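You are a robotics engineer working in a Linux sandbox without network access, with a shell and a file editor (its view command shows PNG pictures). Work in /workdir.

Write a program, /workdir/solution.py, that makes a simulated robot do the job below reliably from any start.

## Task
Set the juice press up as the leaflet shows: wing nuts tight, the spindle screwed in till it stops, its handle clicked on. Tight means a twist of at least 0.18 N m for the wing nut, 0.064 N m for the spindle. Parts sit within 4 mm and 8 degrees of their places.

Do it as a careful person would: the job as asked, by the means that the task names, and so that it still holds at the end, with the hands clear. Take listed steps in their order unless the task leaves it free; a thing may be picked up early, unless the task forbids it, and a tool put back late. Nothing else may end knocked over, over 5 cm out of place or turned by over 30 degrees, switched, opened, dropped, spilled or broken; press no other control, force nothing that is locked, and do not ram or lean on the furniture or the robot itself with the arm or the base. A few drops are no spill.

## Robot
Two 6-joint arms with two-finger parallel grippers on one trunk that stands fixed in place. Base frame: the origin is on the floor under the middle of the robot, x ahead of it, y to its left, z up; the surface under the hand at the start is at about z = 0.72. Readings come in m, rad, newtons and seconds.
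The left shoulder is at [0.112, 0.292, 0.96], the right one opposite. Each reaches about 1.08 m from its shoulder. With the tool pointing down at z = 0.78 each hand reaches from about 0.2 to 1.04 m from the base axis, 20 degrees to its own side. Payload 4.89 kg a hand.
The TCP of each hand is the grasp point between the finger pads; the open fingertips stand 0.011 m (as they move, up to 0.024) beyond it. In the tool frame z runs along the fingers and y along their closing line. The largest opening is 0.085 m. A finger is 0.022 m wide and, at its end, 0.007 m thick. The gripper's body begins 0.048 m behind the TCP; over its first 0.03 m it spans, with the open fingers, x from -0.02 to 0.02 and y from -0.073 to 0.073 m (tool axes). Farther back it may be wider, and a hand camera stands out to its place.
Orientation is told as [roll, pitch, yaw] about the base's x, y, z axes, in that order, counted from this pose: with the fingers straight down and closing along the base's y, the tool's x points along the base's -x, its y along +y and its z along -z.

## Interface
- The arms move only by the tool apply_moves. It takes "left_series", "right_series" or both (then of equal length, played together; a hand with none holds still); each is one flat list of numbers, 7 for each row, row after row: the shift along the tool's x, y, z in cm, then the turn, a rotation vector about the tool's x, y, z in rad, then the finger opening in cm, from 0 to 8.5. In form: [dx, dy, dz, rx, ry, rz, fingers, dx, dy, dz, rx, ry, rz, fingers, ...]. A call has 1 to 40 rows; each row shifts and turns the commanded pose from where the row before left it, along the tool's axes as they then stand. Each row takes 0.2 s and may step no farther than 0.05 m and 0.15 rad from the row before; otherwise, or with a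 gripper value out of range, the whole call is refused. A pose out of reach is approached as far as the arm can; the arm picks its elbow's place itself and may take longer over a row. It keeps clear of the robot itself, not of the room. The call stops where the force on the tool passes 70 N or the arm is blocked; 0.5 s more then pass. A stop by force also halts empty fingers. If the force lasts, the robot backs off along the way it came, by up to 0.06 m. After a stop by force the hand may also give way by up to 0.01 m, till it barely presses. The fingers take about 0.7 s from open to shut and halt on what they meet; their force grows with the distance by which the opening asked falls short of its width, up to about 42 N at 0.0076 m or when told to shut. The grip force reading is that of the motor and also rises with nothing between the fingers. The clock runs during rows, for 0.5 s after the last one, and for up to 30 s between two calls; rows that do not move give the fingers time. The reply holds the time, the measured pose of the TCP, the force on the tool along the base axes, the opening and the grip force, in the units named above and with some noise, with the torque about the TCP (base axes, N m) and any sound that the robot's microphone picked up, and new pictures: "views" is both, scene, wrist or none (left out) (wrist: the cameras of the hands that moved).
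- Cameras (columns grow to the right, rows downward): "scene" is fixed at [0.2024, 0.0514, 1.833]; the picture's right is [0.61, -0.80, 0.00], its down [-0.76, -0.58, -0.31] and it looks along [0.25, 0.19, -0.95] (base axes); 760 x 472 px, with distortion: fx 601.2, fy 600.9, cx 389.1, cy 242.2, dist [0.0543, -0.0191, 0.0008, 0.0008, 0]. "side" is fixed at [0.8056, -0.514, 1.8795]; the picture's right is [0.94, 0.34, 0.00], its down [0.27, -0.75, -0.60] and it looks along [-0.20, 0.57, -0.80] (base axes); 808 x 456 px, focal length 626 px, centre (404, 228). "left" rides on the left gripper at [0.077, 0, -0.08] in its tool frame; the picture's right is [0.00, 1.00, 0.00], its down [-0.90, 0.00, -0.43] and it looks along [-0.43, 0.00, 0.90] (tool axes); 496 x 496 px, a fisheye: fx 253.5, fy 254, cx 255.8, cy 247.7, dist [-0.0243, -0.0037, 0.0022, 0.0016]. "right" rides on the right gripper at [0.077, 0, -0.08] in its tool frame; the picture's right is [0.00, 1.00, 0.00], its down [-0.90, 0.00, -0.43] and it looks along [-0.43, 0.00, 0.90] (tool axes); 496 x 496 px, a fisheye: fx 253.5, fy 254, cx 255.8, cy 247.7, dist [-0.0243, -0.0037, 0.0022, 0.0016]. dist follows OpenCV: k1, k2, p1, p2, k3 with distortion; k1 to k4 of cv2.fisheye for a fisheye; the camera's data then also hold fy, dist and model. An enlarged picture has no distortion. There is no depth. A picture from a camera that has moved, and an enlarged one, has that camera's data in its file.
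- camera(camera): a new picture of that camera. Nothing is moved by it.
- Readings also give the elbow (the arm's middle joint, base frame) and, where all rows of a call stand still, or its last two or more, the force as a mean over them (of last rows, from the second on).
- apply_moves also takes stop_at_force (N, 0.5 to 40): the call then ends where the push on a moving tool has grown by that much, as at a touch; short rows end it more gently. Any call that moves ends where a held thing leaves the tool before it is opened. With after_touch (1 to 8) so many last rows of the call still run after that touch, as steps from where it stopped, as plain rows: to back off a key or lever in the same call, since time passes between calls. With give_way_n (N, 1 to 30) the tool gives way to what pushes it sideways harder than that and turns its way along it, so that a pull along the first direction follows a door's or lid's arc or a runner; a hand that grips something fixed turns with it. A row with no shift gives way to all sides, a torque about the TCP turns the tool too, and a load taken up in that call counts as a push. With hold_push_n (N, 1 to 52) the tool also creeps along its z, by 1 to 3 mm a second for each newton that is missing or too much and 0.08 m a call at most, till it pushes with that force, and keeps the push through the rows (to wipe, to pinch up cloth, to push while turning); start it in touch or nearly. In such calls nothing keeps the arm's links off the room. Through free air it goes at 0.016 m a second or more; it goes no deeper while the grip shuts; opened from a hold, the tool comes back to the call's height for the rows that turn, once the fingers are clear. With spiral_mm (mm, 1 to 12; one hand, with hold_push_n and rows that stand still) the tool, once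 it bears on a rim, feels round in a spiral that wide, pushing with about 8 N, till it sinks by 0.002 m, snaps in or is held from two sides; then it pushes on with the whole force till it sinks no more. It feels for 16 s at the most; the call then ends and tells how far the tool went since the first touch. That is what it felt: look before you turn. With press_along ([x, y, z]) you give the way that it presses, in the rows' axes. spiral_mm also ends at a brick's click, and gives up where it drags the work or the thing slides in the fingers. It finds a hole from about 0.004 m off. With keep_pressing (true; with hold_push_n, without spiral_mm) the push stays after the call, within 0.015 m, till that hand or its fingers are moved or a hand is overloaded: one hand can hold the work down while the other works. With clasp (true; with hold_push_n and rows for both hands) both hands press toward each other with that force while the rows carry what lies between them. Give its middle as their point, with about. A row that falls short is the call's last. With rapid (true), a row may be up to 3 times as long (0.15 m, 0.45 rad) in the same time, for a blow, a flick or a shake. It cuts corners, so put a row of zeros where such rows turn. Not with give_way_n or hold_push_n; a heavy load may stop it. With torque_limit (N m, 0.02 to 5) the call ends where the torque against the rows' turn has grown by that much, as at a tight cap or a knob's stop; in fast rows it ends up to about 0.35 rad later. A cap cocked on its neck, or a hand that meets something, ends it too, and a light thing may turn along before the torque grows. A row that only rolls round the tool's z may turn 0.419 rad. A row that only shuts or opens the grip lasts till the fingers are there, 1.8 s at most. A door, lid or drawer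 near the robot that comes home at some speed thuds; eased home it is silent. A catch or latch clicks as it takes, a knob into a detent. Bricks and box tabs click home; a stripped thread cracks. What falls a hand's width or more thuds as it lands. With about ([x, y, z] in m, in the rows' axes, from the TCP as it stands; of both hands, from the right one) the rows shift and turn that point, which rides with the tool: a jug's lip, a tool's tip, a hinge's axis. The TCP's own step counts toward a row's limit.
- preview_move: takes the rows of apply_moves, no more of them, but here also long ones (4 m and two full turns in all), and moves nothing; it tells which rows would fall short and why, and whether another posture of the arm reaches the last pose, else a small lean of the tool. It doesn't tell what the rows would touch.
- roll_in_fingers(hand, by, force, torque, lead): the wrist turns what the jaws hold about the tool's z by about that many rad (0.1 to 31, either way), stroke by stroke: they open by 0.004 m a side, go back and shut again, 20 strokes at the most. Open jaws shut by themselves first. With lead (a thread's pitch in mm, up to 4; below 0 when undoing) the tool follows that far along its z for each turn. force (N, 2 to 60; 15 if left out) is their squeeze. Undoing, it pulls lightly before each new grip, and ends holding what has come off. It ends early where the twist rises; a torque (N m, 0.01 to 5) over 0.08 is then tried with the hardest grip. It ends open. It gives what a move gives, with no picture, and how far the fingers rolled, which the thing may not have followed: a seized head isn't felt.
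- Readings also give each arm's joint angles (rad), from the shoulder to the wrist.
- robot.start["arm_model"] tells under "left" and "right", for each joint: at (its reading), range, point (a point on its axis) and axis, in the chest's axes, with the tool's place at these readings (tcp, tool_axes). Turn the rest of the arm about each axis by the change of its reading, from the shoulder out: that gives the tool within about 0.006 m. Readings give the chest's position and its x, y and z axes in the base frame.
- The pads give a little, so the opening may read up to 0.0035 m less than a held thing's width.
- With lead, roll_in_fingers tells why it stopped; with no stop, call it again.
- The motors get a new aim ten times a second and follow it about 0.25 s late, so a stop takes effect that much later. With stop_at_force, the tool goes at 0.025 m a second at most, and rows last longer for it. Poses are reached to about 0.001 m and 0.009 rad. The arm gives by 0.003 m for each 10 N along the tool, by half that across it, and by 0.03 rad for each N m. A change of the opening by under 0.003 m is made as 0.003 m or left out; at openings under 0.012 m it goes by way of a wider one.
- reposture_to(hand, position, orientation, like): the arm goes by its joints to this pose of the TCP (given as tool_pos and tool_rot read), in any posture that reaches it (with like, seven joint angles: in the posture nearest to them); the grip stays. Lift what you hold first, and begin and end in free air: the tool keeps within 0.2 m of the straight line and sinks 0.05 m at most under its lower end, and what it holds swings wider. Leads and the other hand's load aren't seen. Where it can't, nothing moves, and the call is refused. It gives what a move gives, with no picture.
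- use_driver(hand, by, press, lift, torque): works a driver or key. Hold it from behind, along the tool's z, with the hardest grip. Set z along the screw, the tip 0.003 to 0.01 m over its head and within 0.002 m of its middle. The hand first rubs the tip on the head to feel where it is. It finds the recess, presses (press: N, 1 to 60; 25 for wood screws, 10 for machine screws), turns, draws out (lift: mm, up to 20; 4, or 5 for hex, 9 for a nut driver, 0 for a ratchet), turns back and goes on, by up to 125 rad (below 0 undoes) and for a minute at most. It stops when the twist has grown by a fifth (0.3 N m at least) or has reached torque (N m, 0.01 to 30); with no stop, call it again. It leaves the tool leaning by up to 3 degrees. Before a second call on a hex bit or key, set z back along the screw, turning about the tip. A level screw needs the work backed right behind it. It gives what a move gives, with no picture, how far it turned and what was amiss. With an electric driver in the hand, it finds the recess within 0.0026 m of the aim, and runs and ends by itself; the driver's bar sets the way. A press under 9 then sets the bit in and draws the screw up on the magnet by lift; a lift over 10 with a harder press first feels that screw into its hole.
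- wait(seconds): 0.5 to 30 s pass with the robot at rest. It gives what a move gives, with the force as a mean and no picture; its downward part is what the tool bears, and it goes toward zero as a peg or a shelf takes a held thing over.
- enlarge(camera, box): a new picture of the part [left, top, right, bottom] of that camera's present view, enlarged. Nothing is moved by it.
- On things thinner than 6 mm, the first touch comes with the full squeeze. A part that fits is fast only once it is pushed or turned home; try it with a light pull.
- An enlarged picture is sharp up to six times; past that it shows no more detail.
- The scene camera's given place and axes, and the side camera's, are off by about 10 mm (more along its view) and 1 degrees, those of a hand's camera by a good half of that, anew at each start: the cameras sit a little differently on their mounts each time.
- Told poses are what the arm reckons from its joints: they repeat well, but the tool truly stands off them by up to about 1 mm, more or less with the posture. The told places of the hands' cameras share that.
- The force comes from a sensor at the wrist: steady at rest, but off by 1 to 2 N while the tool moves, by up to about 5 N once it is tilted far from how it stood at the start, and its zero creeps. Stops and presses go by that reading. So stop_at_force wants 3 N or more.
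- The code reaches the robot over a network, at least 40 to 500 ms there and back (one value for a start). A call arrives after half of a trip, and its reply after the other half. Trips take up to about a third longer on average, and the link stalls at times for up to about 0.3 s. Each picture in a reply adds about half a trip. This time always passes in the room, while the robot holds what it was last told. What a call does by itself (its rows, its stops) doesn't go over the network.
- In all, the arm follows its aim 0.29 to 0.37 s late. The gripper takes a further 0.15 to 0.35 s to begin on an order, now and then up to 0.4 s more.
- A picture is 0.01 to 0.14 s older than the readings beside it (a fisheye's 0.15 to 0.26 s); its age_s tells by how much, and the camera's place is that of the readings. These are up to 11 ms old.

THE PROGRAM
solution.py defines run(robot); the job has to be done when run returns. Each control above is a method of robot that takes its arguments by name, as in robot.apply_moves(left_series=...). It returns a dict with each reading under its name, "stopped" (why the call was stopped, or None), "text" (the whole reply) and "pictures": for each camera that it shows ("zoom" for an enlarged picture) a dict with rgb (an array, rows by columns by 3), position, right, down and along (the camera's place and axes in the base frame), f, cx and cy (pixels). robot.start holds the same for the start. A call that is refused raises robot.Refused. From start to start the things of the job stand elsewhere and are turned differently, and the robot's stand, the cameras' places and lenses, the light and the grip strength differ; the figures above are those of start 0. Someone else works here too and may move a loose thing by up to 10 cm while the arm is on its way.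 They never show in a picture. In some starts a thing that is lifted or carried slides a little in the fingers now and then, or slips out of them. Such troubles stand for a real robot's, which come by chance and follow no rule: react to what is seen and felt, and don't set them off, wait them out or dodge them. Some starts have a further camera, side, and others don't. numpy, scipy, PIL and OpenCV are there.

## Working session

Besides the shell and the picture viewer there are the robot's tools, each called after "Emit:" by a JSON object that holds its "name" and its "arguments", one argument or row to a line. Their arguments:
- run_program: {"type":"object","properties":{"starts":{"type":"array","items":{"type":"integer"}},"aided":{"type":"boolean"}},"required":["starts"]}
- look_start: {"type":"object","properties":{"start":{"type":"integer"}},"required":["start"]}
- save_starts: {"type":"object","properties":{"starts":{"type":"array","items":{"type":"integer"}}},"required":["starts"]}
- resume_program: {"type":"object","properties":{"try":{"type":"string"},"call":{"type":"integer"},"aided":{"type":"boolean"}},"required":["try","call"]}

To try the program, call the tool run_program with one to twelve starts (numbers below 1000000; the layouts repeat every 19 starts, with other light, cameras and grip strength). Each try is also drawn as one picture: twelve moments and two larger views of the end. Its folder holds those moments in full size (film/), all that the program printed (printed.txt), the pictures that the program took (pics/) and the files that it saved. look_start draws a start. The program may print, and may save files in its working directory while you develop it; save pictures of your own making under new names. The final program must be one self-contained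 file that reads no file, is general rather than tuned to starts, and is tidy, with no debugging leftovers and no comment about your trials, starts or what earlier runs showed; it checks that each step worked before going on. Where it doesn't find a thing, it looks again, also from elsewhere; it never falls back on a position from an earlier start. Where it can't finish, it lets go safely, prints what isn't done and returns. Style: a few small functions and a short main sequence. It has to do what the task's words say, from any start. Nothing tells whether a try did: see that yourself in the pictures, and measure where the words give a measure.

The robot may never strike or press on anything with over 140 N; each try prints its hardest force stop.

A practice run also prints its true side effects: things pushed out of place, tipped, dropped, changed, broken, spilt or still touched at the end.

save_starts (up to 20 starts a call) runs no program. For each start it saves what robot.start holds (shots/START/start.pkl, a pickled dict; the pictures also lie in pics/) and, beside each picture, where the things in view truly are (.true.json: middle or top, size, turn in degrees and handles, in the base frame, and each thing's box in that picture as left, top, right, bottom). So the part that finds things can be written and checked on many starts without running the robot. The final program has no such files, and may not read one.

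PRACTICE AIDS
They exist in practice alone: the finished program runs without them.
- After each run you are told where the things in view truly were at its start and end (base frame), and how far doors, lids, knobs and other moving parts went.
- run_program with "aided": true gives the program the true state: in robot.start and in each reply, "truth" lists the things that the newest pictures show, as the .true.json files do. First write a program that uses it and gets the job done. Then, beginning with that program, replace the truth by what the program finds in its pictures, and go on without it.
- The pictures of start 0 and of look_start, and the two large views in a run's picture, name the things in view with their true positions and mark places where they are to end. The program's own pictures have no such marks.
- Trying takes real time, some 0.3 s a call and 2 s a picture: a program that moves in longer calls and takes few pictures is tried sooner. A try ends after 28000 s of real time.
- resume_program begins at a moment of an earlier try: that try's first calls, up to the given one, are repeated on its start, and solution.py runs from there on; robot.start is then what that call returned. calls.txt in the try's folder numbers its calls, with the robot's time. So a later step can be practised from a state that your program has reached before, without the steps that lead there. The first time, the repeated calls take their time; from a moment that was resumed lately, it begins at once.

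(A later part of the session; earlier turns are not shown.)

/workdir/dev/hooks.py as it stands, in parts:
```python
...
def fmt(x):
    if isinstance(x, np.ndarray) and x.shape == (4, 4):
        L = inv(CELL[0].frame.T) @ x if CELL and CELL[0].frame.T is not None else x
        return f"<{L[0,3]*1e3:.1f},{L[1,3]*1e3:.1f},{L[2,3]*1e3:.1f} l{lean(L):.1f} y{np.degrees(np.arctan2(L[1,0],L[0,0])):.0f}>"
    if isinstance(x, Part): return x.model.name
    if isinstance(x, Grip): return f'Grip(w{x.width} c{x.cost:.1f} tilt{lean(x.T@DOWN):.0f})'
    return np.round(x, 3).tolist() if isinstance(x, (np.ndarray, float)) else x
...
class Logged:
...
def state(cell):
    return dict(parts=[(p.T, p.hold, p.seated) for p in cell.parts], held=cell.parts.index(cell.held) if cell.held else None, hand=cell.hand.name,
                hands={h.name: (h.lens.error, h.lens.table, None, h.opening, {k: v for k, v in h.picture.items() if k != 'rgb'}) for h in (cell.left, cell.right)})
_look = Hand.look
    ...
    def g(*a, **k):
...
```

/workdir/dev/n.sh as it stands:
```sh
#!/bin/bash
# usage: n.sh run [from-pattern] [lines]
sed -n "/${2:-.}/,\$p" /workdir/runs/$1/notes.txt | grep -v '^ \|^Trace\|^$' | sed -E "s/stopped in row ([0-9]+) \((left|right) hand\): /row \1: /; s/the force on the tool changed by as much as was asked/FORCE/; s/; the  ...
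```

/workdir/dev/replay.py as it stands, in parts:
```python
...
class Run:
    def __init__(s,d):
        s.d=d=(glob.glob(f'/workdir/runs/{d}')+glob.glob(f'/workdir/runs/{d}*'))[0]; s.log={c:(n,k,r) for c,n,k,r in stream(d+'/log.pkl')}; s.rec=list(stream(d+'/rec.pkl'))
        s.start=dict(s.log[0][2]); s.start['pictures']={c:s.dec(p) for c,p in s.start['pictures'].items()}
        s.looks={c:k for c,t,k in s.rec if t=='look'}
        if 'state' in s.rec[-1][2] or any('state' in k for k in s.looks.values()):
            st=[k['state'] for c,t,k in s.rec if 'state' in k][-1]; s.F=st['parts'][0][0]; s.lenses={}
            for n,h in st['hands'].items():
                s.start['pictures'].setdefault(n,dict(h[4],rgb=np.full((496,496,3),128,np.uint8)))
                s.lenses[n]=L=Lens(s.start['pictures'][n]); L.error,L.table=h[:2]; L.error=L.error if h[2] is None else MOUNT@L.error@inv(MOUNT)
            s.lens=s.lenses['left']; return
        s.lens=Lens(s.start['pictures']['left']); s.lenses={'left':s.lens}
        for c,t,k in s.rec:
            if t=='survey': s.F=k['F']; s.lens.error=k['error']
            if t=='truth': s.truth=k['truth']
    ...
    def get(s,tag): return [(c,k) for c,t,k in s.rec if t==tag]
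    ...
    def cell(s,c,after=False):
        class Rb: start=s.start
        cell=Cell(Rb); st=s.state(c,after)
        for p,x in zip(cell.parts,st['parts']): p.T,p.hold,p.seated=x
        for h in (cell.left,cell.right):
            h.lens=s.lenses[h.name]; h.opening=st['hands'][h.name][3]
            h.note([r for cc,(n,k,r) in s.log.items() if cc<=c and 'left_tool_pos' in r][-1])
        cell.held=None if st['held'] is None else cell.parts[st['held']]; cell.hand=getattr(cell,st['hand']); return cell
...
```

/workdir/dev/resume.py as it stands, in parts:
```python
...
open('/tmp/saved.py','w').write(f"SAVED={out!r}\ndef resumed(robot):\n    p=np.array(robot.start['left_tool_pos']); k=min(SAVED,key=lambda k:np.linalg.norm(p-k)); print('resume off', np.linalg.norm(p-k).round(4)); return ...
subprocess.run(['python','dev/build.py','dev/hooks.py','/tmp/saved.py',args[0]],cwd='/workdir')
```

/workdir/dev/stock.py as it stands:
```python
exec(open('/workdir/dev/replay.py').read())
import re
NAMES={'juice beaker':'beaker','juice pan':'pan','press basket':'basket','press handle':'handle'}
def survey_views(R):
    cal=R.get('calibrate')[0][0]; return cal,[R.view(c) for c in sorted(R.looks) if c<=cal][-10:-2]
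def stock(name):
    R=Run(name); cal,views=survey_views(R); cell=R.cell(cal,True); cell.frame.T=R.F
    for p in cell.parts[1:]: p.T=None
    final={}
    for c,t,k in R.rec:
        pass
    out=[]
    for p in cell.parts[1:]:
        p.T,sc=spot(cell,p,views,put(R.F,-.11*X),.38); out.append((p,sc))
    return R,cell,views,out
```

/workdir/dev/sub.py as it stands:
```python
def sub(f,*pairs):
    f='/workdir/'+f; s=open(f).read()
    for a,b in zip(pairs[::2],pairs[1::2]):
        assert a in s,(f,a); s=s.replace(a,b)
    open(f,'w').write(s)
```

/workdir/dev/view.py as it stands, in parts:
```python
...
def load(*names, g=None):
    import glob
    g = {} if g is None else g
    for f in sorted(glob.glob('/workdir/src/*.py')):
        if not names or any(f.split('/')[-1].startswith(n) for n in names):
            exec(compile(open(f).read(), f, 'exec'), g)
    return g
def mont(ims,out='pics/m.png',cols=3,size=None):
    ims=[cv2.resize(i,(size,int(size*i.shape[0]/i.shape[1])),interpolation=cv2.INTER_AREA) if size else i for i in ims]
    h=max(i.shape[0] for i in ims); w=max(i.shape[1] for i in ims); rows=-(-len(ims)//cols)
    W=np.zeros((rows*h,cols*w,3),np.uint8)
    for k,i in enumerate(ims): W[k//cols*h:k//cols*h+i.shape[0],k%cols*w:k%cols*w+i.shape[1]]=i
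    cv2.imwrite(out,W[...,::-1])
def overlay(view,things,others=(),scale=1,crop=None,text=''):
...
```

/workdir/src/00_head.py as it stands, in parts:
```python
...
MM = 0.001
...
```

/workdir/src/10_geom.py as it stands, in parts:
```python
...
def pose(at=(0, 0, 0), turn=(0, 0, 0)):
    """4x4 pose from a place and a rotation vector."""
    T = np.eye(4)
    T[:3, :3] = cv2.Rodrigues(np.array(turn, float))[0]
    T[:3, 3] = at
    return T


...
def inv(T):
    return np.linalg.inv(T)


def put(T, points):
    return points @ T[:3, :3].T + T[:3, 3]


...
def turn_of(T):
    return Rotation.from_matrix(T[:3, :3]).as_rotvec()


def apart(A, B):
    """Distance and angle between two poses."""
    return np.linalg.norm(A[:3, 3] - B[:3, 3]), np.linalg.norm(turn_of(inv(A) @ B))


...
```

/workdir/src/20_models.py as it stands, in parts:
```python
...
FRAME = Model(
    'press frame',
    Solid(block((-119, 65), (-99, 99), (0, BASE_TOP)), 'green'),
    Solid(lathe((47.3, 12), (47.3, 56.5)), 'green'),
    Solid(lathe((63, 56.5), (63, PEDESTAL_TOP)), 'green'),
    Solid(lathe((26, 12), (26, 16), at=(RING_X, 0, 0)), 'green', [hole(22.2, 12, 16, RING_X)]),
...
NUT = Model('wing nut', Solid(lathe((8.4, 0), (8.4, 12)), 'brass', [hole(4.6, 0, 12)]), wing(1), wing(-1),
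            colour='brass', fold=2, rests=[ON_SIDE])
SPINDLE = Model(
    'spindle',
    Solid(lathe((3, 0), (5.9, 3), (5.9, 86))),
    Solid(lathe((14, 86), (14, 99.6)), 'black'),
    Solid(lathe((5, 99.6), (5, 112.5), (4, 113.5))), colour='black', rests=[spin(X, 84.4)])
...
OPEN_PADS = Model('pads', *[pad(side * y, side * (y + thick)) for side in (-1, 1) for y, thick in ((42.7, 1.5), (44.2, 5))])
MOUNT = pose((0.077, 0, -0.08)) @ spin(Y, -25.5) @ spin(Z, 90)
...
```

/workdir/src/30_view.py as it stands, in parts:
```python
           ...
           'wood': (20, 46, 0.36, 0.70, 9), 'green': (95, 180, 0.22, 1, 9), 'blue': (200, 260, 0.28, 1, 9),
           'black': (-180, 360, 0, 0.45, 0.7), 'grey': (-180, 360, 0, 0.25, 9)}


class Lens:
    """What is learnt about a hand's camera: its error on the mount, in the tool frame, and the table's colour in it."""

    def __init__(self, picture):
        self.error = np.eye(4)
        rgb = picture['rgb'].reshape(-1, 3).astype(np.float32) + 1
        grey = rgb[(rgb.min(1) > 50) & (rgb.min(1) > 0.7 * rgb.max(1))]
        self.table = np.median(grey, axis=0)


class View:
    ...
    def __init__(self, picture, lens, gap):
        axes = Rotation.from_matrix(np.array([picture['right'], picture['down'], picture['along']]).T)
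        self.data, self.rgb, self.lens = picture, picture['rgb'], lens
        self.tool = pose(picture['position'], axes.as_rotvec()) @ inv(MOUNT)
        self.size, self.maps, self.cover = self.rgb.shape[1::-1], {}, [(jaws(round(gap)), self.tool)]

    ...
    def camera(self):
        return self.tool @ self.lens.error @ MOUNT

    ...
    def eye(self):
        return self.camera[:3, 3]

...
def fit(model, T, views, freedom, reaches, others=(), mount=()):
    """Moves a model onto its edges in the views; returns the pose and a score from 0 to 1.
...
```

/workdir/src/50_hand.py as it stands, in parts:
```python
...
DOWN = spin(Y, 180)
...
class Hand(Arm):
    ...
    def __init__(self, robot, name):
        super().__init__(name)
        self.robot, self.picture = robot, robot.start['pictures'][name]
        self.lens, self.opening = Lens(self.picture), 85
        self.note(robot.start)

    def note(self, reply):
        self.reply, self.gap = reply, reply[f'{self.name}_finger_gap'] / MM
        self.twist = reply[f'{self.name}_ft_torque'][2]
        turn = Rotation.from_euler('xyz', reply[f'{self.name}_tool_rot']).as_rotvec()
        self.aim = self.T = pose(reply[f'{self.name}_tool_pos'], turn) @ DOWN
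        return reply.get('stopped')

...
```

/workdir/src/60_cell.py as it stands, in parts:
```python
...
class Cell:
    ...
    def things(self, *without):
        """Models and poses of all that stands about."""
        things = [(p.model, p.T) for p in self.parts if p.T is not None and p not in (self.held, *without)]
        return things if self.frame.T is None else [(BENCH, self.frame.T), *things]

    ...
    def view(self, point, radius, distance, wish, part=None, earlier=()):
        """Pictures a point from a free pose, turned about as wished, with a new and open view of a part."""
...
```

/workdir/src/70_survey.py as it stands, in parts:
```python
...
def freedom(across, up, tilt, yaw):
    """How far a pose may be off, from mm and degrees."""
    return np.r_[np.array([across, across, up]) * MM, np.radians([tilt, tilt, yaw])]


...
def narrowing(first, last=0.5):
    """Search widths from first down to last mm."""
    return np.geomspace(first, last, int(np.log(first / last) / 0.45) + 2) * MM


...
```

View /workdir/pics/m.png

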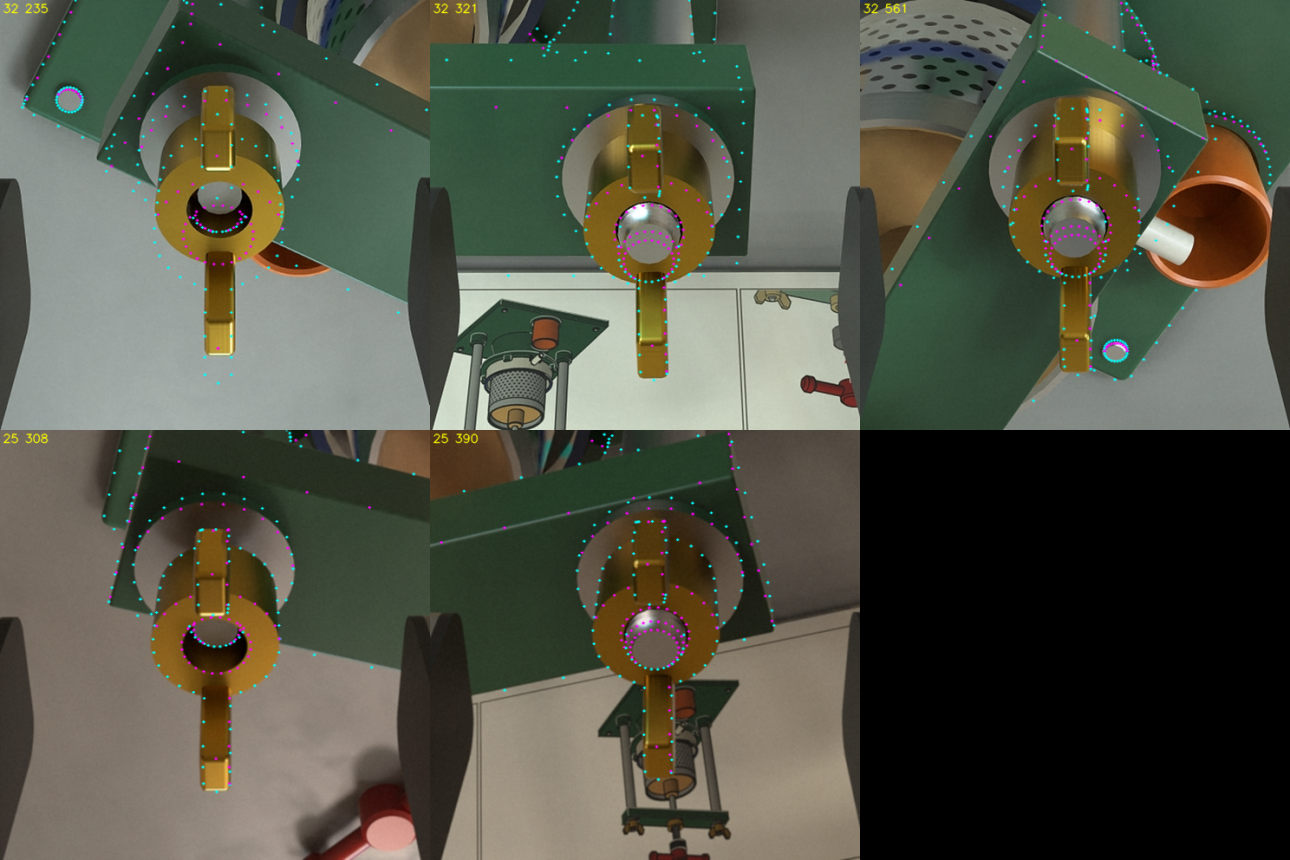

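```bash
cd /workdir && export OMP_NUM_THREADS=1 OPENBLAS_NUM_THREADS=1; cat > dev/bias.py <<'E'
exec(open('/workdir/dev/stock.py').read())
def nut_views(R):
    out=[]
    for c,k in R.get('follow')[::3]:
        if c not in R.looks: continue
        cl=R.cell(c,True); p=min([p for p in cl.parts if p.model in(NUT,SPINDLE) and p.T is not None and p.T[2,3]>.87],key=lambda p:np.linalg.norm(p.middle-R.looks[c]['point']))
        if p.model is NUT: out.append((R.view(c),p.T,cl.things(p)[1:]))
    return out
def bias(R,NV):
    o=[]
    for v,T0,oth in NV:
        T,sc=fit(NUT,T0,[v],freedom(3,3,1,8),narrowing(2.5),oth)
        if sc>.5: o.append(np.r_[(v.tool[:3,:3].T@(T-T0)[:3,3])[:2]*1e3])
    return np.mean(o,0) if o else None
def recal(R,verbose=False):
    cal,views=survey_views(R); cs=[c for c in sorted(R.looks) if c<=cal]; views=[R.view(cs[-11])]+views
    pads=[R.view(c) for c in cs[-2:]]; pads[0].cover=pads[1].cover=[]
    return views,pads
E
cat > /tmp/a.py <<'E'
exec(open('/workdir/dev/bias.py').read())
for d in sorted(glob.glob('runs/021_*')):
    R=Run(d[5:]); NV=nut_views(R); b=bias(R,NV); e=R.lens.error.copy(); views,pads=recal(R)
    R.lens.error=np.eye(4)
    T=fit(FRAME,R.F,views,freedom(15,10,0,3),narrowing(10,1),(),freedom(8,8,1,1))[0]; e0=R.lens.error.copy(); b0=bias(R,NV)
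    m=fit(OPEN_PADS,pads[0].tool,pads,np.zeros(6),narrowing(5,.25),(),freedom(4,4,0,0))[1]; e1=R.lens.error.copy()
    at=lambda E:(put(E,np.array([0,0,.0])))*1e3
    print(d[-2:],'bias',b,'frame-only bias',b0,'pads moved',at(e1)-at(e0),round(m,2),'then',at(e)-at(e1),np.degrees(turn_of(e)-turn_of(e1)),'gap',R.looks[pads[0].call]['gap'])
E
time python /tmp/a.py
```

```text
19 bias [ 0.24 -0.54] frame-only bias [ 0.65 -0.4 ] pads moved [-0.45 -0.16 -0.22] 0.78 then [ 0.01  0.   -0.  ] [-0.03  0.08 -0.01] gap 85.1
20 bias None frame-only bias None pads moved [-0.6   0.36  0.31] 0.79 then [ 0. -0.  0.] [0.06 0.08 0.03] gap 85.1
24 bias [-0.06  1.73] frame-only bias [-0.26  3.29] pads moved [ 0.05 -1.72  1.04] 0.62 then [-0.01  0.06  0.01] [-0.31 -0.02 -0.08] gap 85.1
25 bias [ 0.15 -0.26] frame-only bias [ 0.19 -0.4 ] pads moved [-0.07  0.16 -0.18] 0.79 then [ 0. -0.  0.] [0.03 0.01 0.01] gap 85.3
26 bias [ 0.01 -0.06] frame-only bias [0.27 0.15] pads moved [-0.28 -0.24  0.11] 0.78 then [-0. -0.  0.] [-0.05  0.04 -0.02] gap 85.1
28 bias [ 0.5 -0.1] frame-only bias [0.58 0.09] pads moved [-0.15 -0.21  0.19] 0.8 then [-0.  0.  0.] [-0.04  0.02 -0.02] gap 85.1
31 bias [ 0.09 -0.15] frame-only bias [0.32 0.11] pads moved [-0.26 -0.3   0.1 ] 0.76 then [ 0.01  0.01 -0.  ] [-0.05  0.03 -0.02] gap 85.3
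32 bias [ 2.04 -0.05] frame-only bias [-0.1  -0.03] pads moved [ 2.29 -0.02  1.34] 0.77 then [ 0.04  0.   -0.04] [ 0.   -0.43 -0.  ] gap 85.3
33 bias [ 0.38 -0.52] frame-only bias [ 0.77 -0.8 ] pads moved [-0.48  0.3   0.36] 0.73 then [-0. -0.  0.] [0.05 0.06 0.02] gap 85.2
34 bias [0.15 0.1 ] frame-only bias [0.42 0.32] pads moved [-0.28 -0.26 -0.22] 0.78 then [0. 0. 0.] [-0.05  0.05 -0.02] gap 85.2
35 bias [ 0.18 -0.16] frame-only bias [ 0.28 -0.28] pads moved [-0.17  0.13  0.34] 0.77 then [ 0. -0.  0.] [0.02 0.01 0.01] gap 85.3
36 bias [ 0.28 -0.65] frame-only bias [ 0.63 -0.62] pads moved [-0.4  -0.02 -0.21] 0.8 then [0.02 0.   0.  ] [-0.    0.07  0.  ] gap 85.2
real	0m34.214s
user	0m33.044s
sys	0m0.631s
```

```bash
cd /workdir && export OMP_NUM_THREADS=1 OPENBLAS_NUM_THREADS=1; cat > /tmp/a.py <<'E'
exec(open('/workdir/dev/bias.py').read())
ims=[]
for s in (32,24,26):
    R=Run(f'021_start{s}'); views,pads=recal(R)
    for v in pads:
        v.rgb=(255*(v.rgb/255)**.6).astype(np.uint8); ims.append(overlay(v,[(OPEN_PADS,v.tool)],[],1.0,text=str(s)))
mont([ims[i] for i in (0,2,4,1,3,5)],cols=3,size=430)
E
time python /tmp/a.py
```

```text
real	0m2.440s
user	0m2.220s
sys	0m0.148s
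```

View /workdir/pics/m.png

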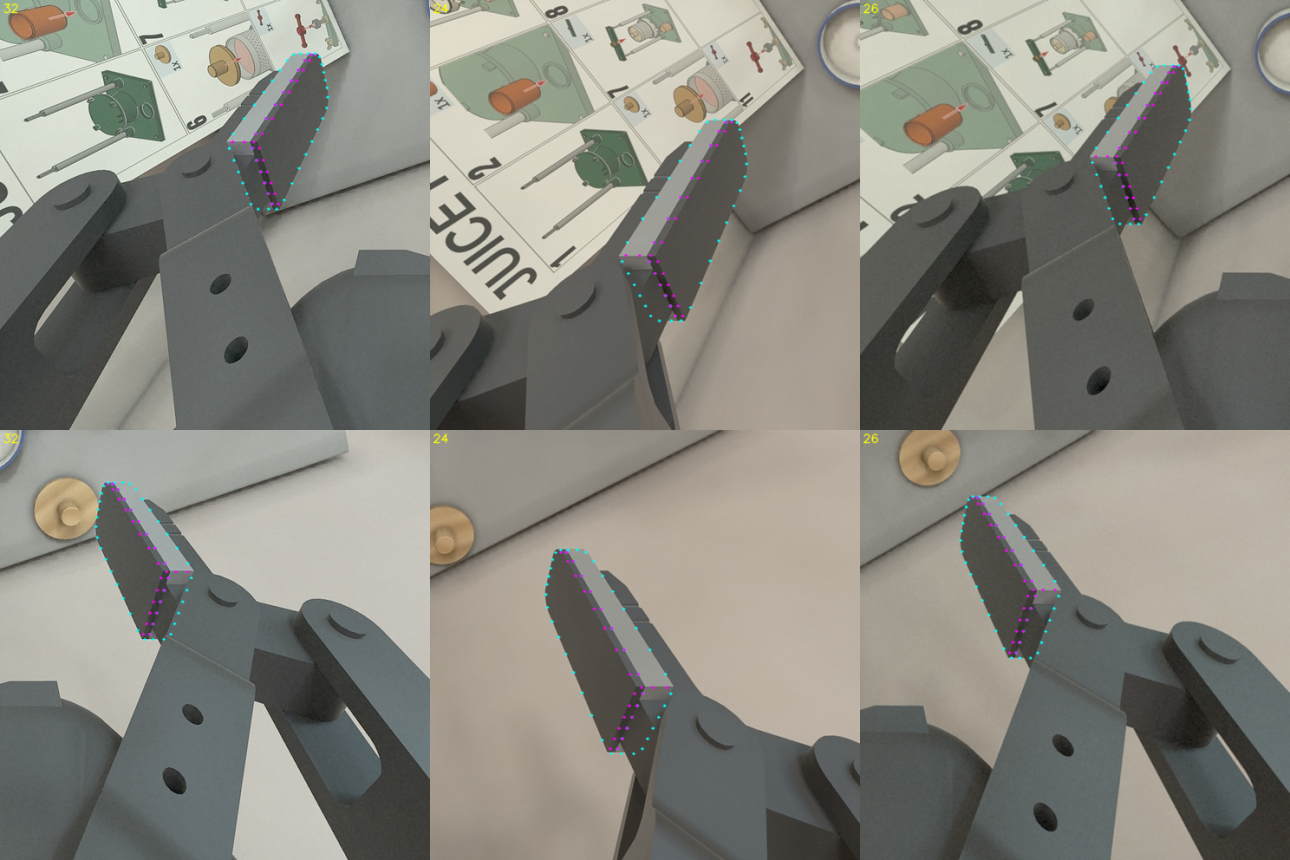

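```bash
cd /workdir && export OMP_NUM_THREADS=1 OPENBLAS_NUM_THREADS=1; cat > /tmp/a.py <<'E'
exec(open('/workdir/dev/bias.py').read())
for d in sorted(glob.glob('runs/021_*')):
    R=Run(d[5:]); o=[]
    for c in sorted(R.looks)[:60]:
        if R.looks[c]['side']=='left':
            v=R.view(c); D=inv(R.looks[c]['T'])@v.tool; o.append(np.r_[D[:3,3]*1e3,np.degrees(turn_of(D))])
    p=R.start['pictures']['left']; print(d[-2:],np.median(o,0),np.std(o,0),p['f'],p['cx'],p['cy'],p['dist'],p['rgb'].shape)
E
time python /tmp/a.py
```

```text
19 [-0.21 -0.37 -0.09  0.01 -0.01  0.09] [0.31 0.34 0.17 0.05 0.06 0.04] 253.5 255.8 247.7 [-0.02 -0.    0.    0.  ] (496, 496, 3)
20 [-0.15 -0.25 -0.13 -0.01  0.03 -0.02] [0.29 0.22 0.19 0.04 0.05 0.04] 253.5 255.8 247.7 [-0.02 -0.    0.    0.  ] (496, 496, 3)
24 [ 0.26  0.4   0.02 -0.06  0.07  0.02] [0.41 0.31 0.23 0.06 0.06 0.03] 253.5 255.8 247.7 [-0.02 -0.    0.    0.  ] (496, 496, 3)
25 [-0.4  -0.26 -0.3   0.02 -0.04 -0.02] [0.34 0.4  0.2  0.09 0.06 0.04] 253.5 255.8 247.7 [-0.02 -0.    0.    0.  ] (496, 496, 3)
26 [ 0.02 -0.12 -0.1  -0.02  0.02 -0.01] [0.27 0.22 0.17 0.04 0.04 0.04] 253.5 255.8 247.7 [-0.02 -0.    0.    0.  ] (496, 496, 3)
28 [ 0.07  0.3  -0.12 -0.04  0.04  0.05] [0.39 0.28 0.17 0.04 0.07 0.04] 253.5 255.8 247.7 [-0.02 -0.    0.    0.  ] (496, 496, 3)
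31 [-0.02  0.2  -0.17  0.02 -0.03  0.02] [0.23 0.21 0.17 0.06 0.04 0.03] 253.5 255.8 247.7 [-0.02 -0.    0.    0.  ] (496, 496, 3)
32 [ 2.67  0.26  1.11 -0.01  0.04 -0.02] [0.16 0.32 0.2  0.04 0.04 0.04] 253.5 255.8 247.7 [-0.02 -0.    0.    0.  ] (496, 496, 3)
33 [ 0.08  0.3  -0.05  0.07  0.11 -0.06] [0.22 0.28 0.17 0.07 0.09 0.04] 253.5 255.8 247.7 [-0.02 -0.    0.    0.  ] (496, 496, 3)
34 [-0.17  0.22 -0.02  0.01  0.01  0.06] [0.38 0.21 0.19 0.04 0.04 0.04] 253.5 255.8 247.7 [-0.02 -0.    0.    0.  ] (496, 496, 3)
35 [-0.22 -0.29 -0.13  0.05 -0.01 -0.01] [0.23 0.28 0.18 0.05 0.04 0.04] 253.5 255.8 247.7 [-0.02 -0.    0.    0.  ] (496, 496, 3)
36 [ 0.23 -0.17 -0.09  0.    0.03 -0.02] [0.24 0.33 0.2  0.04 0.04 0.03] 253.5 255.8 247.7 [-0.02 -0.    0.    0.  ] (496, 496, 3)
real	0m10.598s
user	0m10.177s
sys	0m0.261s
```

```bash
cd /workdir && export OMP_NUM_THREADS=1 OPENBLAS_NUM_THREADS=1; cat > /tmp/a.py <<'E'
exec(open('/workdir/dev/view.py').read()); import pickle,glob; g=load(); globals().update({k:v for k,v in g.items() if k[:2]!='__'}); np.set_printoptions(precision=2,suppress=True,linewidth=200)
def one(name,r):
    o=[]
    for n in ('left','right'):
        T=pose(r[n+'_tool_pos'],Rotation.from_euler('xyz',r[n+'_tool_rot']).as_rotvec())@DOWN; p=r['pictures'][n]
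        C=pose(p['position'],Rotation.from_matrix(np.array([p['right'],p['down'],p['along']]).T).as_rotvec()); D=inv(T)@C@inv(MOUNT); o+=[D[:3,3]*1e3,np.degrees(turn_of(D))]
    print(name,*o,p['f'])
for d in sorted(glob.glob('runs/021_*')+glob.glob('runs/019_*')): one(d[-2:],pickle.load(open(d+'/log.pkl','rb'))[3])
for d in sorted(glob.glob('shots/*/start.pkl'))[:20]: one('shot'+d.split('/')[1],pickle.load(open(d,'rb')))
E
time python /tmp/a.py
```

```text
21 [-0.24 -0.08 -0.24] [-0.17 -0.03 -0.02] [-0.06  0.    0.15] [-0.13  0.   -0.09] 253.5
22 [-0.29 -0.4  -0.1 ] [ 0.02 -0.04 -0.07] [ 0.09 -0.37  0.19] [ 0.03 -0.   -0.05] 253.5
23 [-0.03 -0.22 -0.23] [-0.1  -0.02  0.07] [ 0.19 -0.08 -0.01] [-0.11 -0.08  0.1 ] 253.5
24 [0.41 0.39 0.  ] [-0.05  0.17 -0.01] [0.25 0.55 0.15] [-0.06  0.11  0.02] 253.5
25 [-0.31 -0.32 -0.41] [ 0.05 -0.08 -0.03] [ 0.08 -0.4  -0.32] [ 0.03 -0.09 -0.03] 253.5
27 [-0.54  0.04 -0.43] [-0.08  0.02 -0.07] [-0.16 -0.03  0.34] [ 0.    0.07 -0.09] 253.5
29 [-0.37 -0.17 -0.07] [-0.05 -0.05  0.03] [ 0.08 -0.23 -0.22] [-0.1  -0.02  0.05] 253.5
30 [ 0.3  0.  -0.2] [-0.03 -0.03  0.03] [0.37 0.34 0.17] [-0.07 -0.09 -0.02] 253.5
19 [-0.37 -0.67 -0.27] [0.07 0.02 0.13] [-0.21 -0.42  0.19] [ 0.09 -0.    0.07] 253.5
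20 [-0.32 -0.41 -0.01] [-0.07  0.1  -0.04] [-0.17 -0.28  0.03] [ 0.01  0.02 -0.02] 253.5
24 [0.41 0.39 0.  ] [-0.05  0.17 -0.01] [0.25 0.55 0.15] [-0.06  0.11  0.02] 253.5
25 [-0.31 -0.32 -0.41] [ 0.05 -0.08 -0.03] [ 0.08 -0.4  -0.32] [ 0.03 -0.09 -0.03] 253.5
26 [-0.15 -0.39  0.16] [-0.02  0.01 -0.04] [ 0.28 -0.22  0.28] [-0.03 -0.01 -0.03] 253.5
28 [ 0.14  0.28 -0.16] [-0.03 -0.01  0.05] [-0.37  0.28 -0.27] [-0.06  0.02  0.03] 253.5
31 [0.14 0.17 0.04] [-0.06 -0.05  0.  ] [ 0.15  0.6  -0.15] [-0.02 -0.04  0.02] 253.5
32 [ 2.65 -0.24  1.14] [-0.04  0.08 -0.05] [0.38 0.39 0.18] [ 0.02  0.06 -0.01] 253.5
33 [ 0.18  0.12 -0.32] [ 0.1   0.1  -0.05] [0.21 0.23 0.01] [0.15 0.05 0.02] 253.5
34 [-0.07  0.47  0.22] [ 0.06 -0.02  0.  ] [-0.25  0.29 -0.05] [-0.01  0.08  0.06] 253.5
35 [-0.59 -0.08  0.12] [ 0.01 -0.06 -0.06] [-0.18 -0.34  0.23] [ 0.04 -0.06 -0.09] 253.5
36 [ 0.07 -0.07 -0.13] [-0.04  0.09  0.02] [0.38 0.26 0.08] [-0.03  0.1  -0.05] 253.5
shot0 [ 0.22  0.55 -0.47] [ 0.07 -0.06 -0.14] [-0.26  0.41  0.04] [ 0.04  0.07 -0.12] 253.5
shot1 [-0.22  0.35 -0.22] [-0.07  0.06  0.03] [-0.24  0.08  0.46] [-0.08  0.04  0.03] 253.5
shot10 [-0.65 -0.28 -0.14] [-0.03 -0.03  0.09] [-0.16 -0.57  0.14] [-0.06 -0.05  0.04] 253.5
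shot11 [-0.31  0.27 -0.11] [-0.02 -0.01  0.01] [-0.12  0.05  0.18] [ 0.02 -0.02  0.02] 253.5
shot12 [ 0.25 -0.15 -0.05] [-0.03 -0.04  0.11] [ 0.17 -0.35  0.07] [-0.05 -0.02 -0.03] 253.5
shot13 [ 0.16 -0.49 -0.34] [ 0.03 -0.03  0.03] [ 0.57 -0.17 -0.03] [ 0.02 -0.02  0.07] 253.5
shot14 [-0.15 -0.17 -0.15] [-0.11 -0.04 -0.05] [ 0.1  -0.18  0.1 ] [-0.16 -0.   -0.03] 253.5
shot15 [-0.16  0.44 -0.16] [-0.05 -0.01 -0.06] [-0.41  0.29  0.19] [-0.04 -0.   -0.02] 253.5
shot16 [ 0.26  0.11 -0.34] [-0.09 -0.1   0.01] [0.27 0.54 0.08] [-0.06 -0.12  0.08] 253.5
shot17 [-0.46 -0.1  -0.35] [-0.09 -0.09  0.  ] [-0.58 -0.6  -0.07] [-0.03 -0.01 -0.01] 253.5
shot18 [-0.15  0.4  -0.65] [ 0.02 -0.04 -0.02] [-0.23  0.38  0.37] [ 0.04 -0.02 -0.07] 253.5
shot2 [ 0.21 -0.26  0.01] [-0.04  0.01  0.08] [ 0.56 -0.31 -0.12] [0.01 0.02 0.07] 253.5
shot3 [ 0.12 -0.41 -0.27] [-0.05 -0.06  0.06] [ 0.02 -0.32 -0.07] [-0.03 -0.06  0.05] 253.5
shot4 [ 0.22  0.23 -0.09] [0.1  0.08 0.02] [-0.32  0.12  0.08] [0.04 0.1  0.02] 253.5
shot5 [ 0.51  0.06 -0.1 ] [ 0.06  0.08 -0.03] [ 0.5   0.35 -0.1 ] [ 0.02  0.   -0.05] 253.5
shot6 [-0.22  0.25  0.38] [0.   0.06 0.03] [-0.24  0.37  0.06] [-0.08  0.12  0.06] 253.5
shot7 [ 0.18  0.35 -0.42] [ 0.02 -0.02 -0.1 ] [-0.1   0.42  0.  ] [-0.02 -0.03 -0.09] 253.5
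shot8 [-0.41  0.04 -0.21] [ 0.03  0.06 -0.06] [ 0.95 -0.38  0.55] [0.01 0.04 0.02] 253.5
shot9 [ 0.42  0.45 -0.09] [-0.02 -0.03 -0.18] [-0.21  0.51 -0.11] [ 0.02 -0.   -0.1 ] 253.5
real	0m1.348s
user	0m1.207s
sys	0m0.082s
```

```bash
cd /workdir && export OMP_NUM_THREADS=1 OPENBLAS_NUM_THREADS=1; cat > /tmp/e.py <<'E'
exec(open('/workdir/dev/sub.py').read())
sub('src/30_view.py','''class Lens:
    """What is learnt about a hand's camera: its error on the mount, in the tool frame, and the table's colour in it."""

    def __init__(self, picture):
        self.error = np.eye(4)
''','''def told_pose(picture):
    axes = np.array([picture['right'], picture['down'], picture['along']]).T
    return pose(picture['position'], Rotation.from_matrix(axes).as_rotvec())


class Lens:
    """A hand's camera: its told mount and its error on it, both in the tool frame, and the table's colour in it."""

    def __init__(self, picture, tool):
        self.mount, self.error = inv(tool) @ told_pose(picture), np.eye(4)
        if np.all(np.less(apart(self.mount, MOUNT), READING_NOISE)):
            self.mount = MOUNT
''','''        axes = Rotation.from_matrix(np.array([picture['right'], picture['down'], picture['along']]).T)
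''','',"self.tool = pose(picture['position'], axes.as_rotvec()) @ inv(MOUNT)","self.tool = told_pose(picture) @ inv(lens.mount)",
"return self.tool @ self.lens.error @ MOUNT","return self.tool @ self.lens.error @ self.lens.mount",
"'grey': (-180, 360, 0, 0.25, 9)}\n","'grey': (-180, 360, 0, 0.25, 9)}\nREADING_NOISE = 1.2 * MM, 0.006\n")
sub('src/50_hand.py','''        self.robot, self.picture = robot, robot.start['pictures'][name]
        self.lens, self.opening = Lens(self.picture), 85
        self.note(robot.start)
''','''        self.note(robot.start)
        self.robot, self.picture = robot, robot.start['pictures'][name]
        self.lens, self.opening = Lens(self.picture, self.T), 85
''')
sub('dev/replay.py',"s.lenses[n]=L=Lens(s.start['pictures'][n]);","s.lenses[n]=L=Lens(s.start['pictures'][n],pose(s.start[n+'_tool_pos'],Rotation.from_euler('xyz',s.start[n+'_tool_rot']).as_rotvec())@DOWN); L.mount=h[2] if isinstance(h[2],tuple) else MOUNT; L.mount=L.mount[0] if isinstance(L.mount,tuple) else L.mount;",
"L.error=L.error if h[2] is None else","L.error=L.error if h[2] is None or isinstance(h[2],tuple) else")
sub('dev/hooks.py',"h.lens.table, None, h.opening","h.lens.table, (h.lens.mount,), h.opening")
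E
python /tmp/e.py; cat > /tmp/a.py <<'E'
exec(open('/workdir/dev/bias.py').read())
for d in sorted(glob.glob('runs/021_*')):
    R=Run(d[5:]); o=[]
    if d[-2:]=='32':
        m=Lens(R.start['pictures']['left'],pose(R.start['left_tool_pos'],Rotation.from_euler('xyz',R.start['left_tool_rot']).as_rotvec())@DOWN).mount
        R.lens.mount=m; R.lens.error=np.eye(4); views,pads=recal(R)
        T=fit(FRAME,R.F,views,freedom(15,10,0,3),narrowing(10,1),(),freedom(8,8,1,1))[0]; fit(OPEN_PADS,pads[0].tool,pads,np.zeros(6),narrowing(5,.25),(),freedom(4,4,0,0))
        T,sc=fit(FRAME,T,views,freedom(15,10,0,3),narrowing(3),(),freedom(0,0,.5,.5)); print(R.fmt(T),sc,T[:3,3]*1e3); dF=T@inv(R.F); R.F=T
    else: dF=np.eye(4)
    fol=[c for c,k in R.get('follow')]
    for c,k in R.get('confirm'):
        cs=[f for f in fol if c-8<f<c]
        if not cs: continue
        c=cs[-1]; cl=R.cell(c,True); p=min([p for p in cl.parts if p.model in(NUT,SPINDLE) and p.T is not None and p.T[2,3]>.87],key=lambda p:np.linalg.norm(p.middle-R.looks[c]['point']))
        v=R.view(c); z0=214.7 if p.model is NUT else 162.5
        o.append([round(float((fit(p.model,dF@p.T,[v],freedom(a,1.5,.5,8),narrowing(2.5),cl.things(p)[1:])[0][2,3]-R.F[2,3])*1e3-z0),1) for a in (.4,1.5)])
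    print(d[-2:],o)
E
time python /tmp/a.py
```

```text
19 [[-0.1, 0.3], [-0.2, 0.1], [1.3, 1.0]]
20 []
24 [[1.7, 1.3], [1.4, 1.2], [0.2, 0.2]]
25 [[-0.1, 0.0]]
26 [[0.7, 0.8], [-0.3, -0.0], [0.4, 0.4]]
28 [[0.1, 0.4], [-0.3, 0.1], [1.1, 0.5]]
31 [[-0.2, 0.0], [0.0, 0.1], [0.4, 0.3]]
<-0.0,-0.0,0.0 l0.0 y0> 0.597827363671856 [724.25 361.32 720.17]
32 [[0.4, -0.6], [0.0, -1.0], [1.6, 0.6]]
33 [[-0.2, 0.3], [-0.2, 0.3], [0.1, 0.1]]
34 [[1.0, 1.2], [0.6, 0.8], [1.2, 0.8]]
35 [[0.2, 0.6], [0.2, 0.4], [1.1, 0.7]]
36 [[-0.3, 0.1], [-0.3, 0.0], [1.4, 1.1]]
real	0m10.790s
user	0m9.985s
sys	0m0.451s
```

```bash
cd /workdir && W=170 dev/n.sh 021_start31 '^.44[0-9] ' 8; for s in 19 24 26 28 31 32 33 34 35 36; do W=170 dev/n.sh 021_start$s . 900 | grep -B4 "confirm spindle" | head -5 | grep "lower\|confirm\|FORCE" | sed 's/.*\]  *\(lower\|confirm\|!\)/\1/' | cut -c1-75 | tr '\n' '|'; echo; done
```

```text
[440 942s]   release gap 35.1 F [0.2,-0.5,0.0]
[441 942s]   confirm spindle <0.4,-1.1,173.4 l0.3 y120> 0.796
[444 952s]   regrip <-0.8,-0.8,283.0 l179.8 y-15> -2.84 gap 28.1 F [-0.8,-2.4,-0.1] tw -0.01 -0.02
[445 961s]     ! {hold_push_n: 4,torque_limit: 0.1} None [] F [-0.2,-3.3,4.3] M [0.04,0.09,0.0]
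[447 963s]   follow <0.3,-0.6,169.5 l0.0 y151> 0.734
[450 971s]   regrip <0.0,-1.0,279.1 l179.9 y-14> -2.86 gap 28.1 F [-0.4,-3.6,0.4] tw -0.02 -0.03
[451 975s]     ! {hold_push_n: 4,torque_limit: 0.1} None [] F [-0.4,-3.2,5.1] M [0.02,0.05,0.01]
[453 978s]   follow <0.3,-0.6,166.6 l0.0 y-180> 0.707
! {stop_at_force: 8} row 25: FORCE[] F [0.8,0.0,-0.5] M [0.02,0.07,0.0]|lower <1.1,-0.0,172.2 l0.1 y135> gap 28.1 F [0.8,0.0,-0.5]|confirm spindle <1.6,-0.3,172.5 l0.5 y135> 0.772|
lower <-0.2,-0.9,172.1 l0.1 y-75> gap 28.1 F [0.8,-4.1,2.9]|confirm spindle <0.2,-0.6,172.0 l0.4 y-75> 0.757|
! {stop_at_force: 8} row 26: FORCE[] F [1.1,0.4,0.4] M [-0.03,0.04,0.0]|lower <-0.2,-0.0,172.0 l0.3 y75> gap 28.1 F [1.1,0.4,0.4]|confirm spindle <-0.3,0.3,172.4 l0.5 y75> 0.758|
lower <1.1,0.3,171.8 l0.0 y150> gap 27.4 F [2.5,-0.2,2.5]|confirm spindle <1.3,0.4,172.2 l0.3 y150> 0.731|
! {stop_at_force: 8} row 25: FORCE[] F [0.1,-0.7,1.0] M [0.07,0.11,-0.02]|lower <-0.8,-1.2,174.3 l0.1 y120> gap 26.7 F [0.1,-0.7,1.0]|confirm spindle <0.4,-1.1,173.4 l0.3 y120> 0.796|
! {stop_at_force: 8} row 26: FORCE[] F [0.6,1.2,-0.3] M [-0.03,-0.02,0.01]|lower <-2.2,0.6,171.4 l0.2 y-105> gap 27.5 F [0.6,1.2,-0.3]|confirm spindle <-0.9,0.4,172.0 l0.5 y-105> 0.736|
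! {stop_at_force: 8} row 25: FORCE[] F [-0.8,0.2,0.6] M [-0.04,-0.19,-0.02]|lower <0.2,-1.0,172.1 l0.3 y135> gap 28.1 F [-0.8,0.2,0.6]|confirm spindle <0.7,-1.0,172.4 l0.4 y135> 0.713|
! {stop_at_force: 8} row 24: FORCE[] F [0.8,-0.2,1.0] M [0.02,0.03,-0.03]|lower <0.6,-0.2,172.5 l0.2 y-45> gap 27.6 F [0.8,-0.2,1.0]|confirm spindle <1.2,-0.2,172.7 l0.1 y-45> 0.726|
! {stop_at_force: 8} row 26: FORCE[] F [0.6,0.3,0.0] M [-0.02,0.03,0.03]|lower <0.4,1.1,172.0 l0.2 y-45> gap 28.1 F [0.6,0.3,0.0]|confirm spindle <1.1,0.5,172.4 l0.4 y-45> 0.767|
lower <0.7,0.7,172.7 l0.2 y150> gap 27.2 F [2.0,0.7,3.9]|confirm spindle <1.0,0.4,172.6 l0.2 y150> 0.756|
```

```bash
cd /workdir && export OMP_NUM_THREADS=1 OPENBLAS_NUM_THREADS=1; grep -H "left the tool" runs/*/notes.txt | grep '!' | cut -c1-60,100-200 ; cat > /tmp/a.py <<'E'
exec(open('/workdir/dev/replay.py').read())
for d in sorted(glob.glob('runs/01[6789]_*')+glob.glob('runs/021_*')):
    if 'left the tool' not in open(d+'/notes.txt').read(): continue
    R=Run(d[5:])
    for c,(n,k,r) in R.log.items():
        if 'left the tool' in (r.get('stopped') or ''):
            prev=[R.log[i][2] for i in range(c-6,c) if 'left_tool_pos' in R.log[i][2]]
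            print(d[5:],c,len(k['left_series'])//7,r['stopped'][:20],[(p['time_s'],np.array(p['left_tool_pos'])) for p in prev[-2:]+[r]],r.get('heard'))
E
python /tmp/a.py
```

```text
runs/013_start0/notes.txt:[10 695s]   ! apply_moves {} stopp left the tool; the commanded pose is now the measured one [] F [0.3, 0.0, -0.7] M [-0.01, 0.05, 0.01
runs/017_start0/notes.txt:[56 140s]      ! apply_moves {} sting left the tool; the commanded pose is now the measured one [] F [-0.3, -1.1, 0.9] M [0.18, -0.11, 
runs/017_start12/notes.txt:[197 448s]     ! apply_moves {'stt hand): the held thing left the tool; the commanded pose is now the measured one [] F [3.0, -0.5, 0.
runs/018_start0/notes.txt:[330 710s]      ! apply_moves {} shing left the tool; the commanded pose is now the measured one ['heard: thud'] F [-0.3, -0.3, 0.0] M 
runs/019_start21/notes.txt:[136 273s]      ! apply_moves {} thing left the tool; the commanded pose is now the measured one [] F [-0.1, -0.1, -0.1] M [-0.03, 0.0
runs/019_start29/notes.txt:[199 441s]      ! apply_moves {}  thing left the tool; the commanded pose is now the measured one ['heard: thud'] F [-0.7, 0.5, 1.6] M
runs/021_start20/notes.txt:[196 525s]      ! apply_moves {}  thing left the tool; the commanded pose is now the measured one ['heard: thud'] F [-0.1, 0.5, 0.9] M
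runs/021_start35/notes.txt:[76 186s]      ! apply_moves {} shing left the tool; the commanded pose is now the measured one [] F [0.0, 0.4, -0.2] M [-0.07, 0.01, 
017_start0 56 6 stopped in row 6 (le [(129.0, array([0.6 , 0.5 , 0.81])), (137.6, array([0.63, 0.26, 0.85])), (140.0, array([0.63, 0.29, 0.85]))] None
017_start12 197 9 stopped in row 6 (le [(444.3, array([0.52, 0.07, 0.75])), (446.2, array([0.52, 0.07, 0.75])), (447.9, array([0.52, 0.07, 0.77]))] None
018_start0 330 17 stopped in row 8 (le [(704.0, array([0.36, 0.34, 0.81])), (706.8, array([0.36, 0.34, 0.83])), (710.4, array([0.47, 0.32, 1.  ]))] thud
019_start21 136 16 stopped in row 6 (le [(268.6, array([0.37, 0.25, 0.81])), (271.1, array([0.37, 0.25, 0.82])), (273.3, array([0.44, 0.23, 0.93]))] None
019_start29 199 31 stopped in row 11 (l [(434.8, array([0.78, 0.44, 0.75])), (437.2, array([0.78, 0.45, 0.78])), (440.7, array([0.62, 0.28, 0.94]))] thud
021_start20 196 22 stopped in row 14 (l [(517.0, array([0.49, 0.13, 0.76])), (520.2, array([0.5 , 0.13, 0.78])), (525.3, array([0.58, 0.2 , 1.02]))] thud
021_start35 76 40 stopped in row 5 (le [(181.0, array([0.71, 0.38, 0.75])), (183.7, array([0.71, 0.38, 0.77])), (186.3, array([0.71, 0.38, 0.92]))] None
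```

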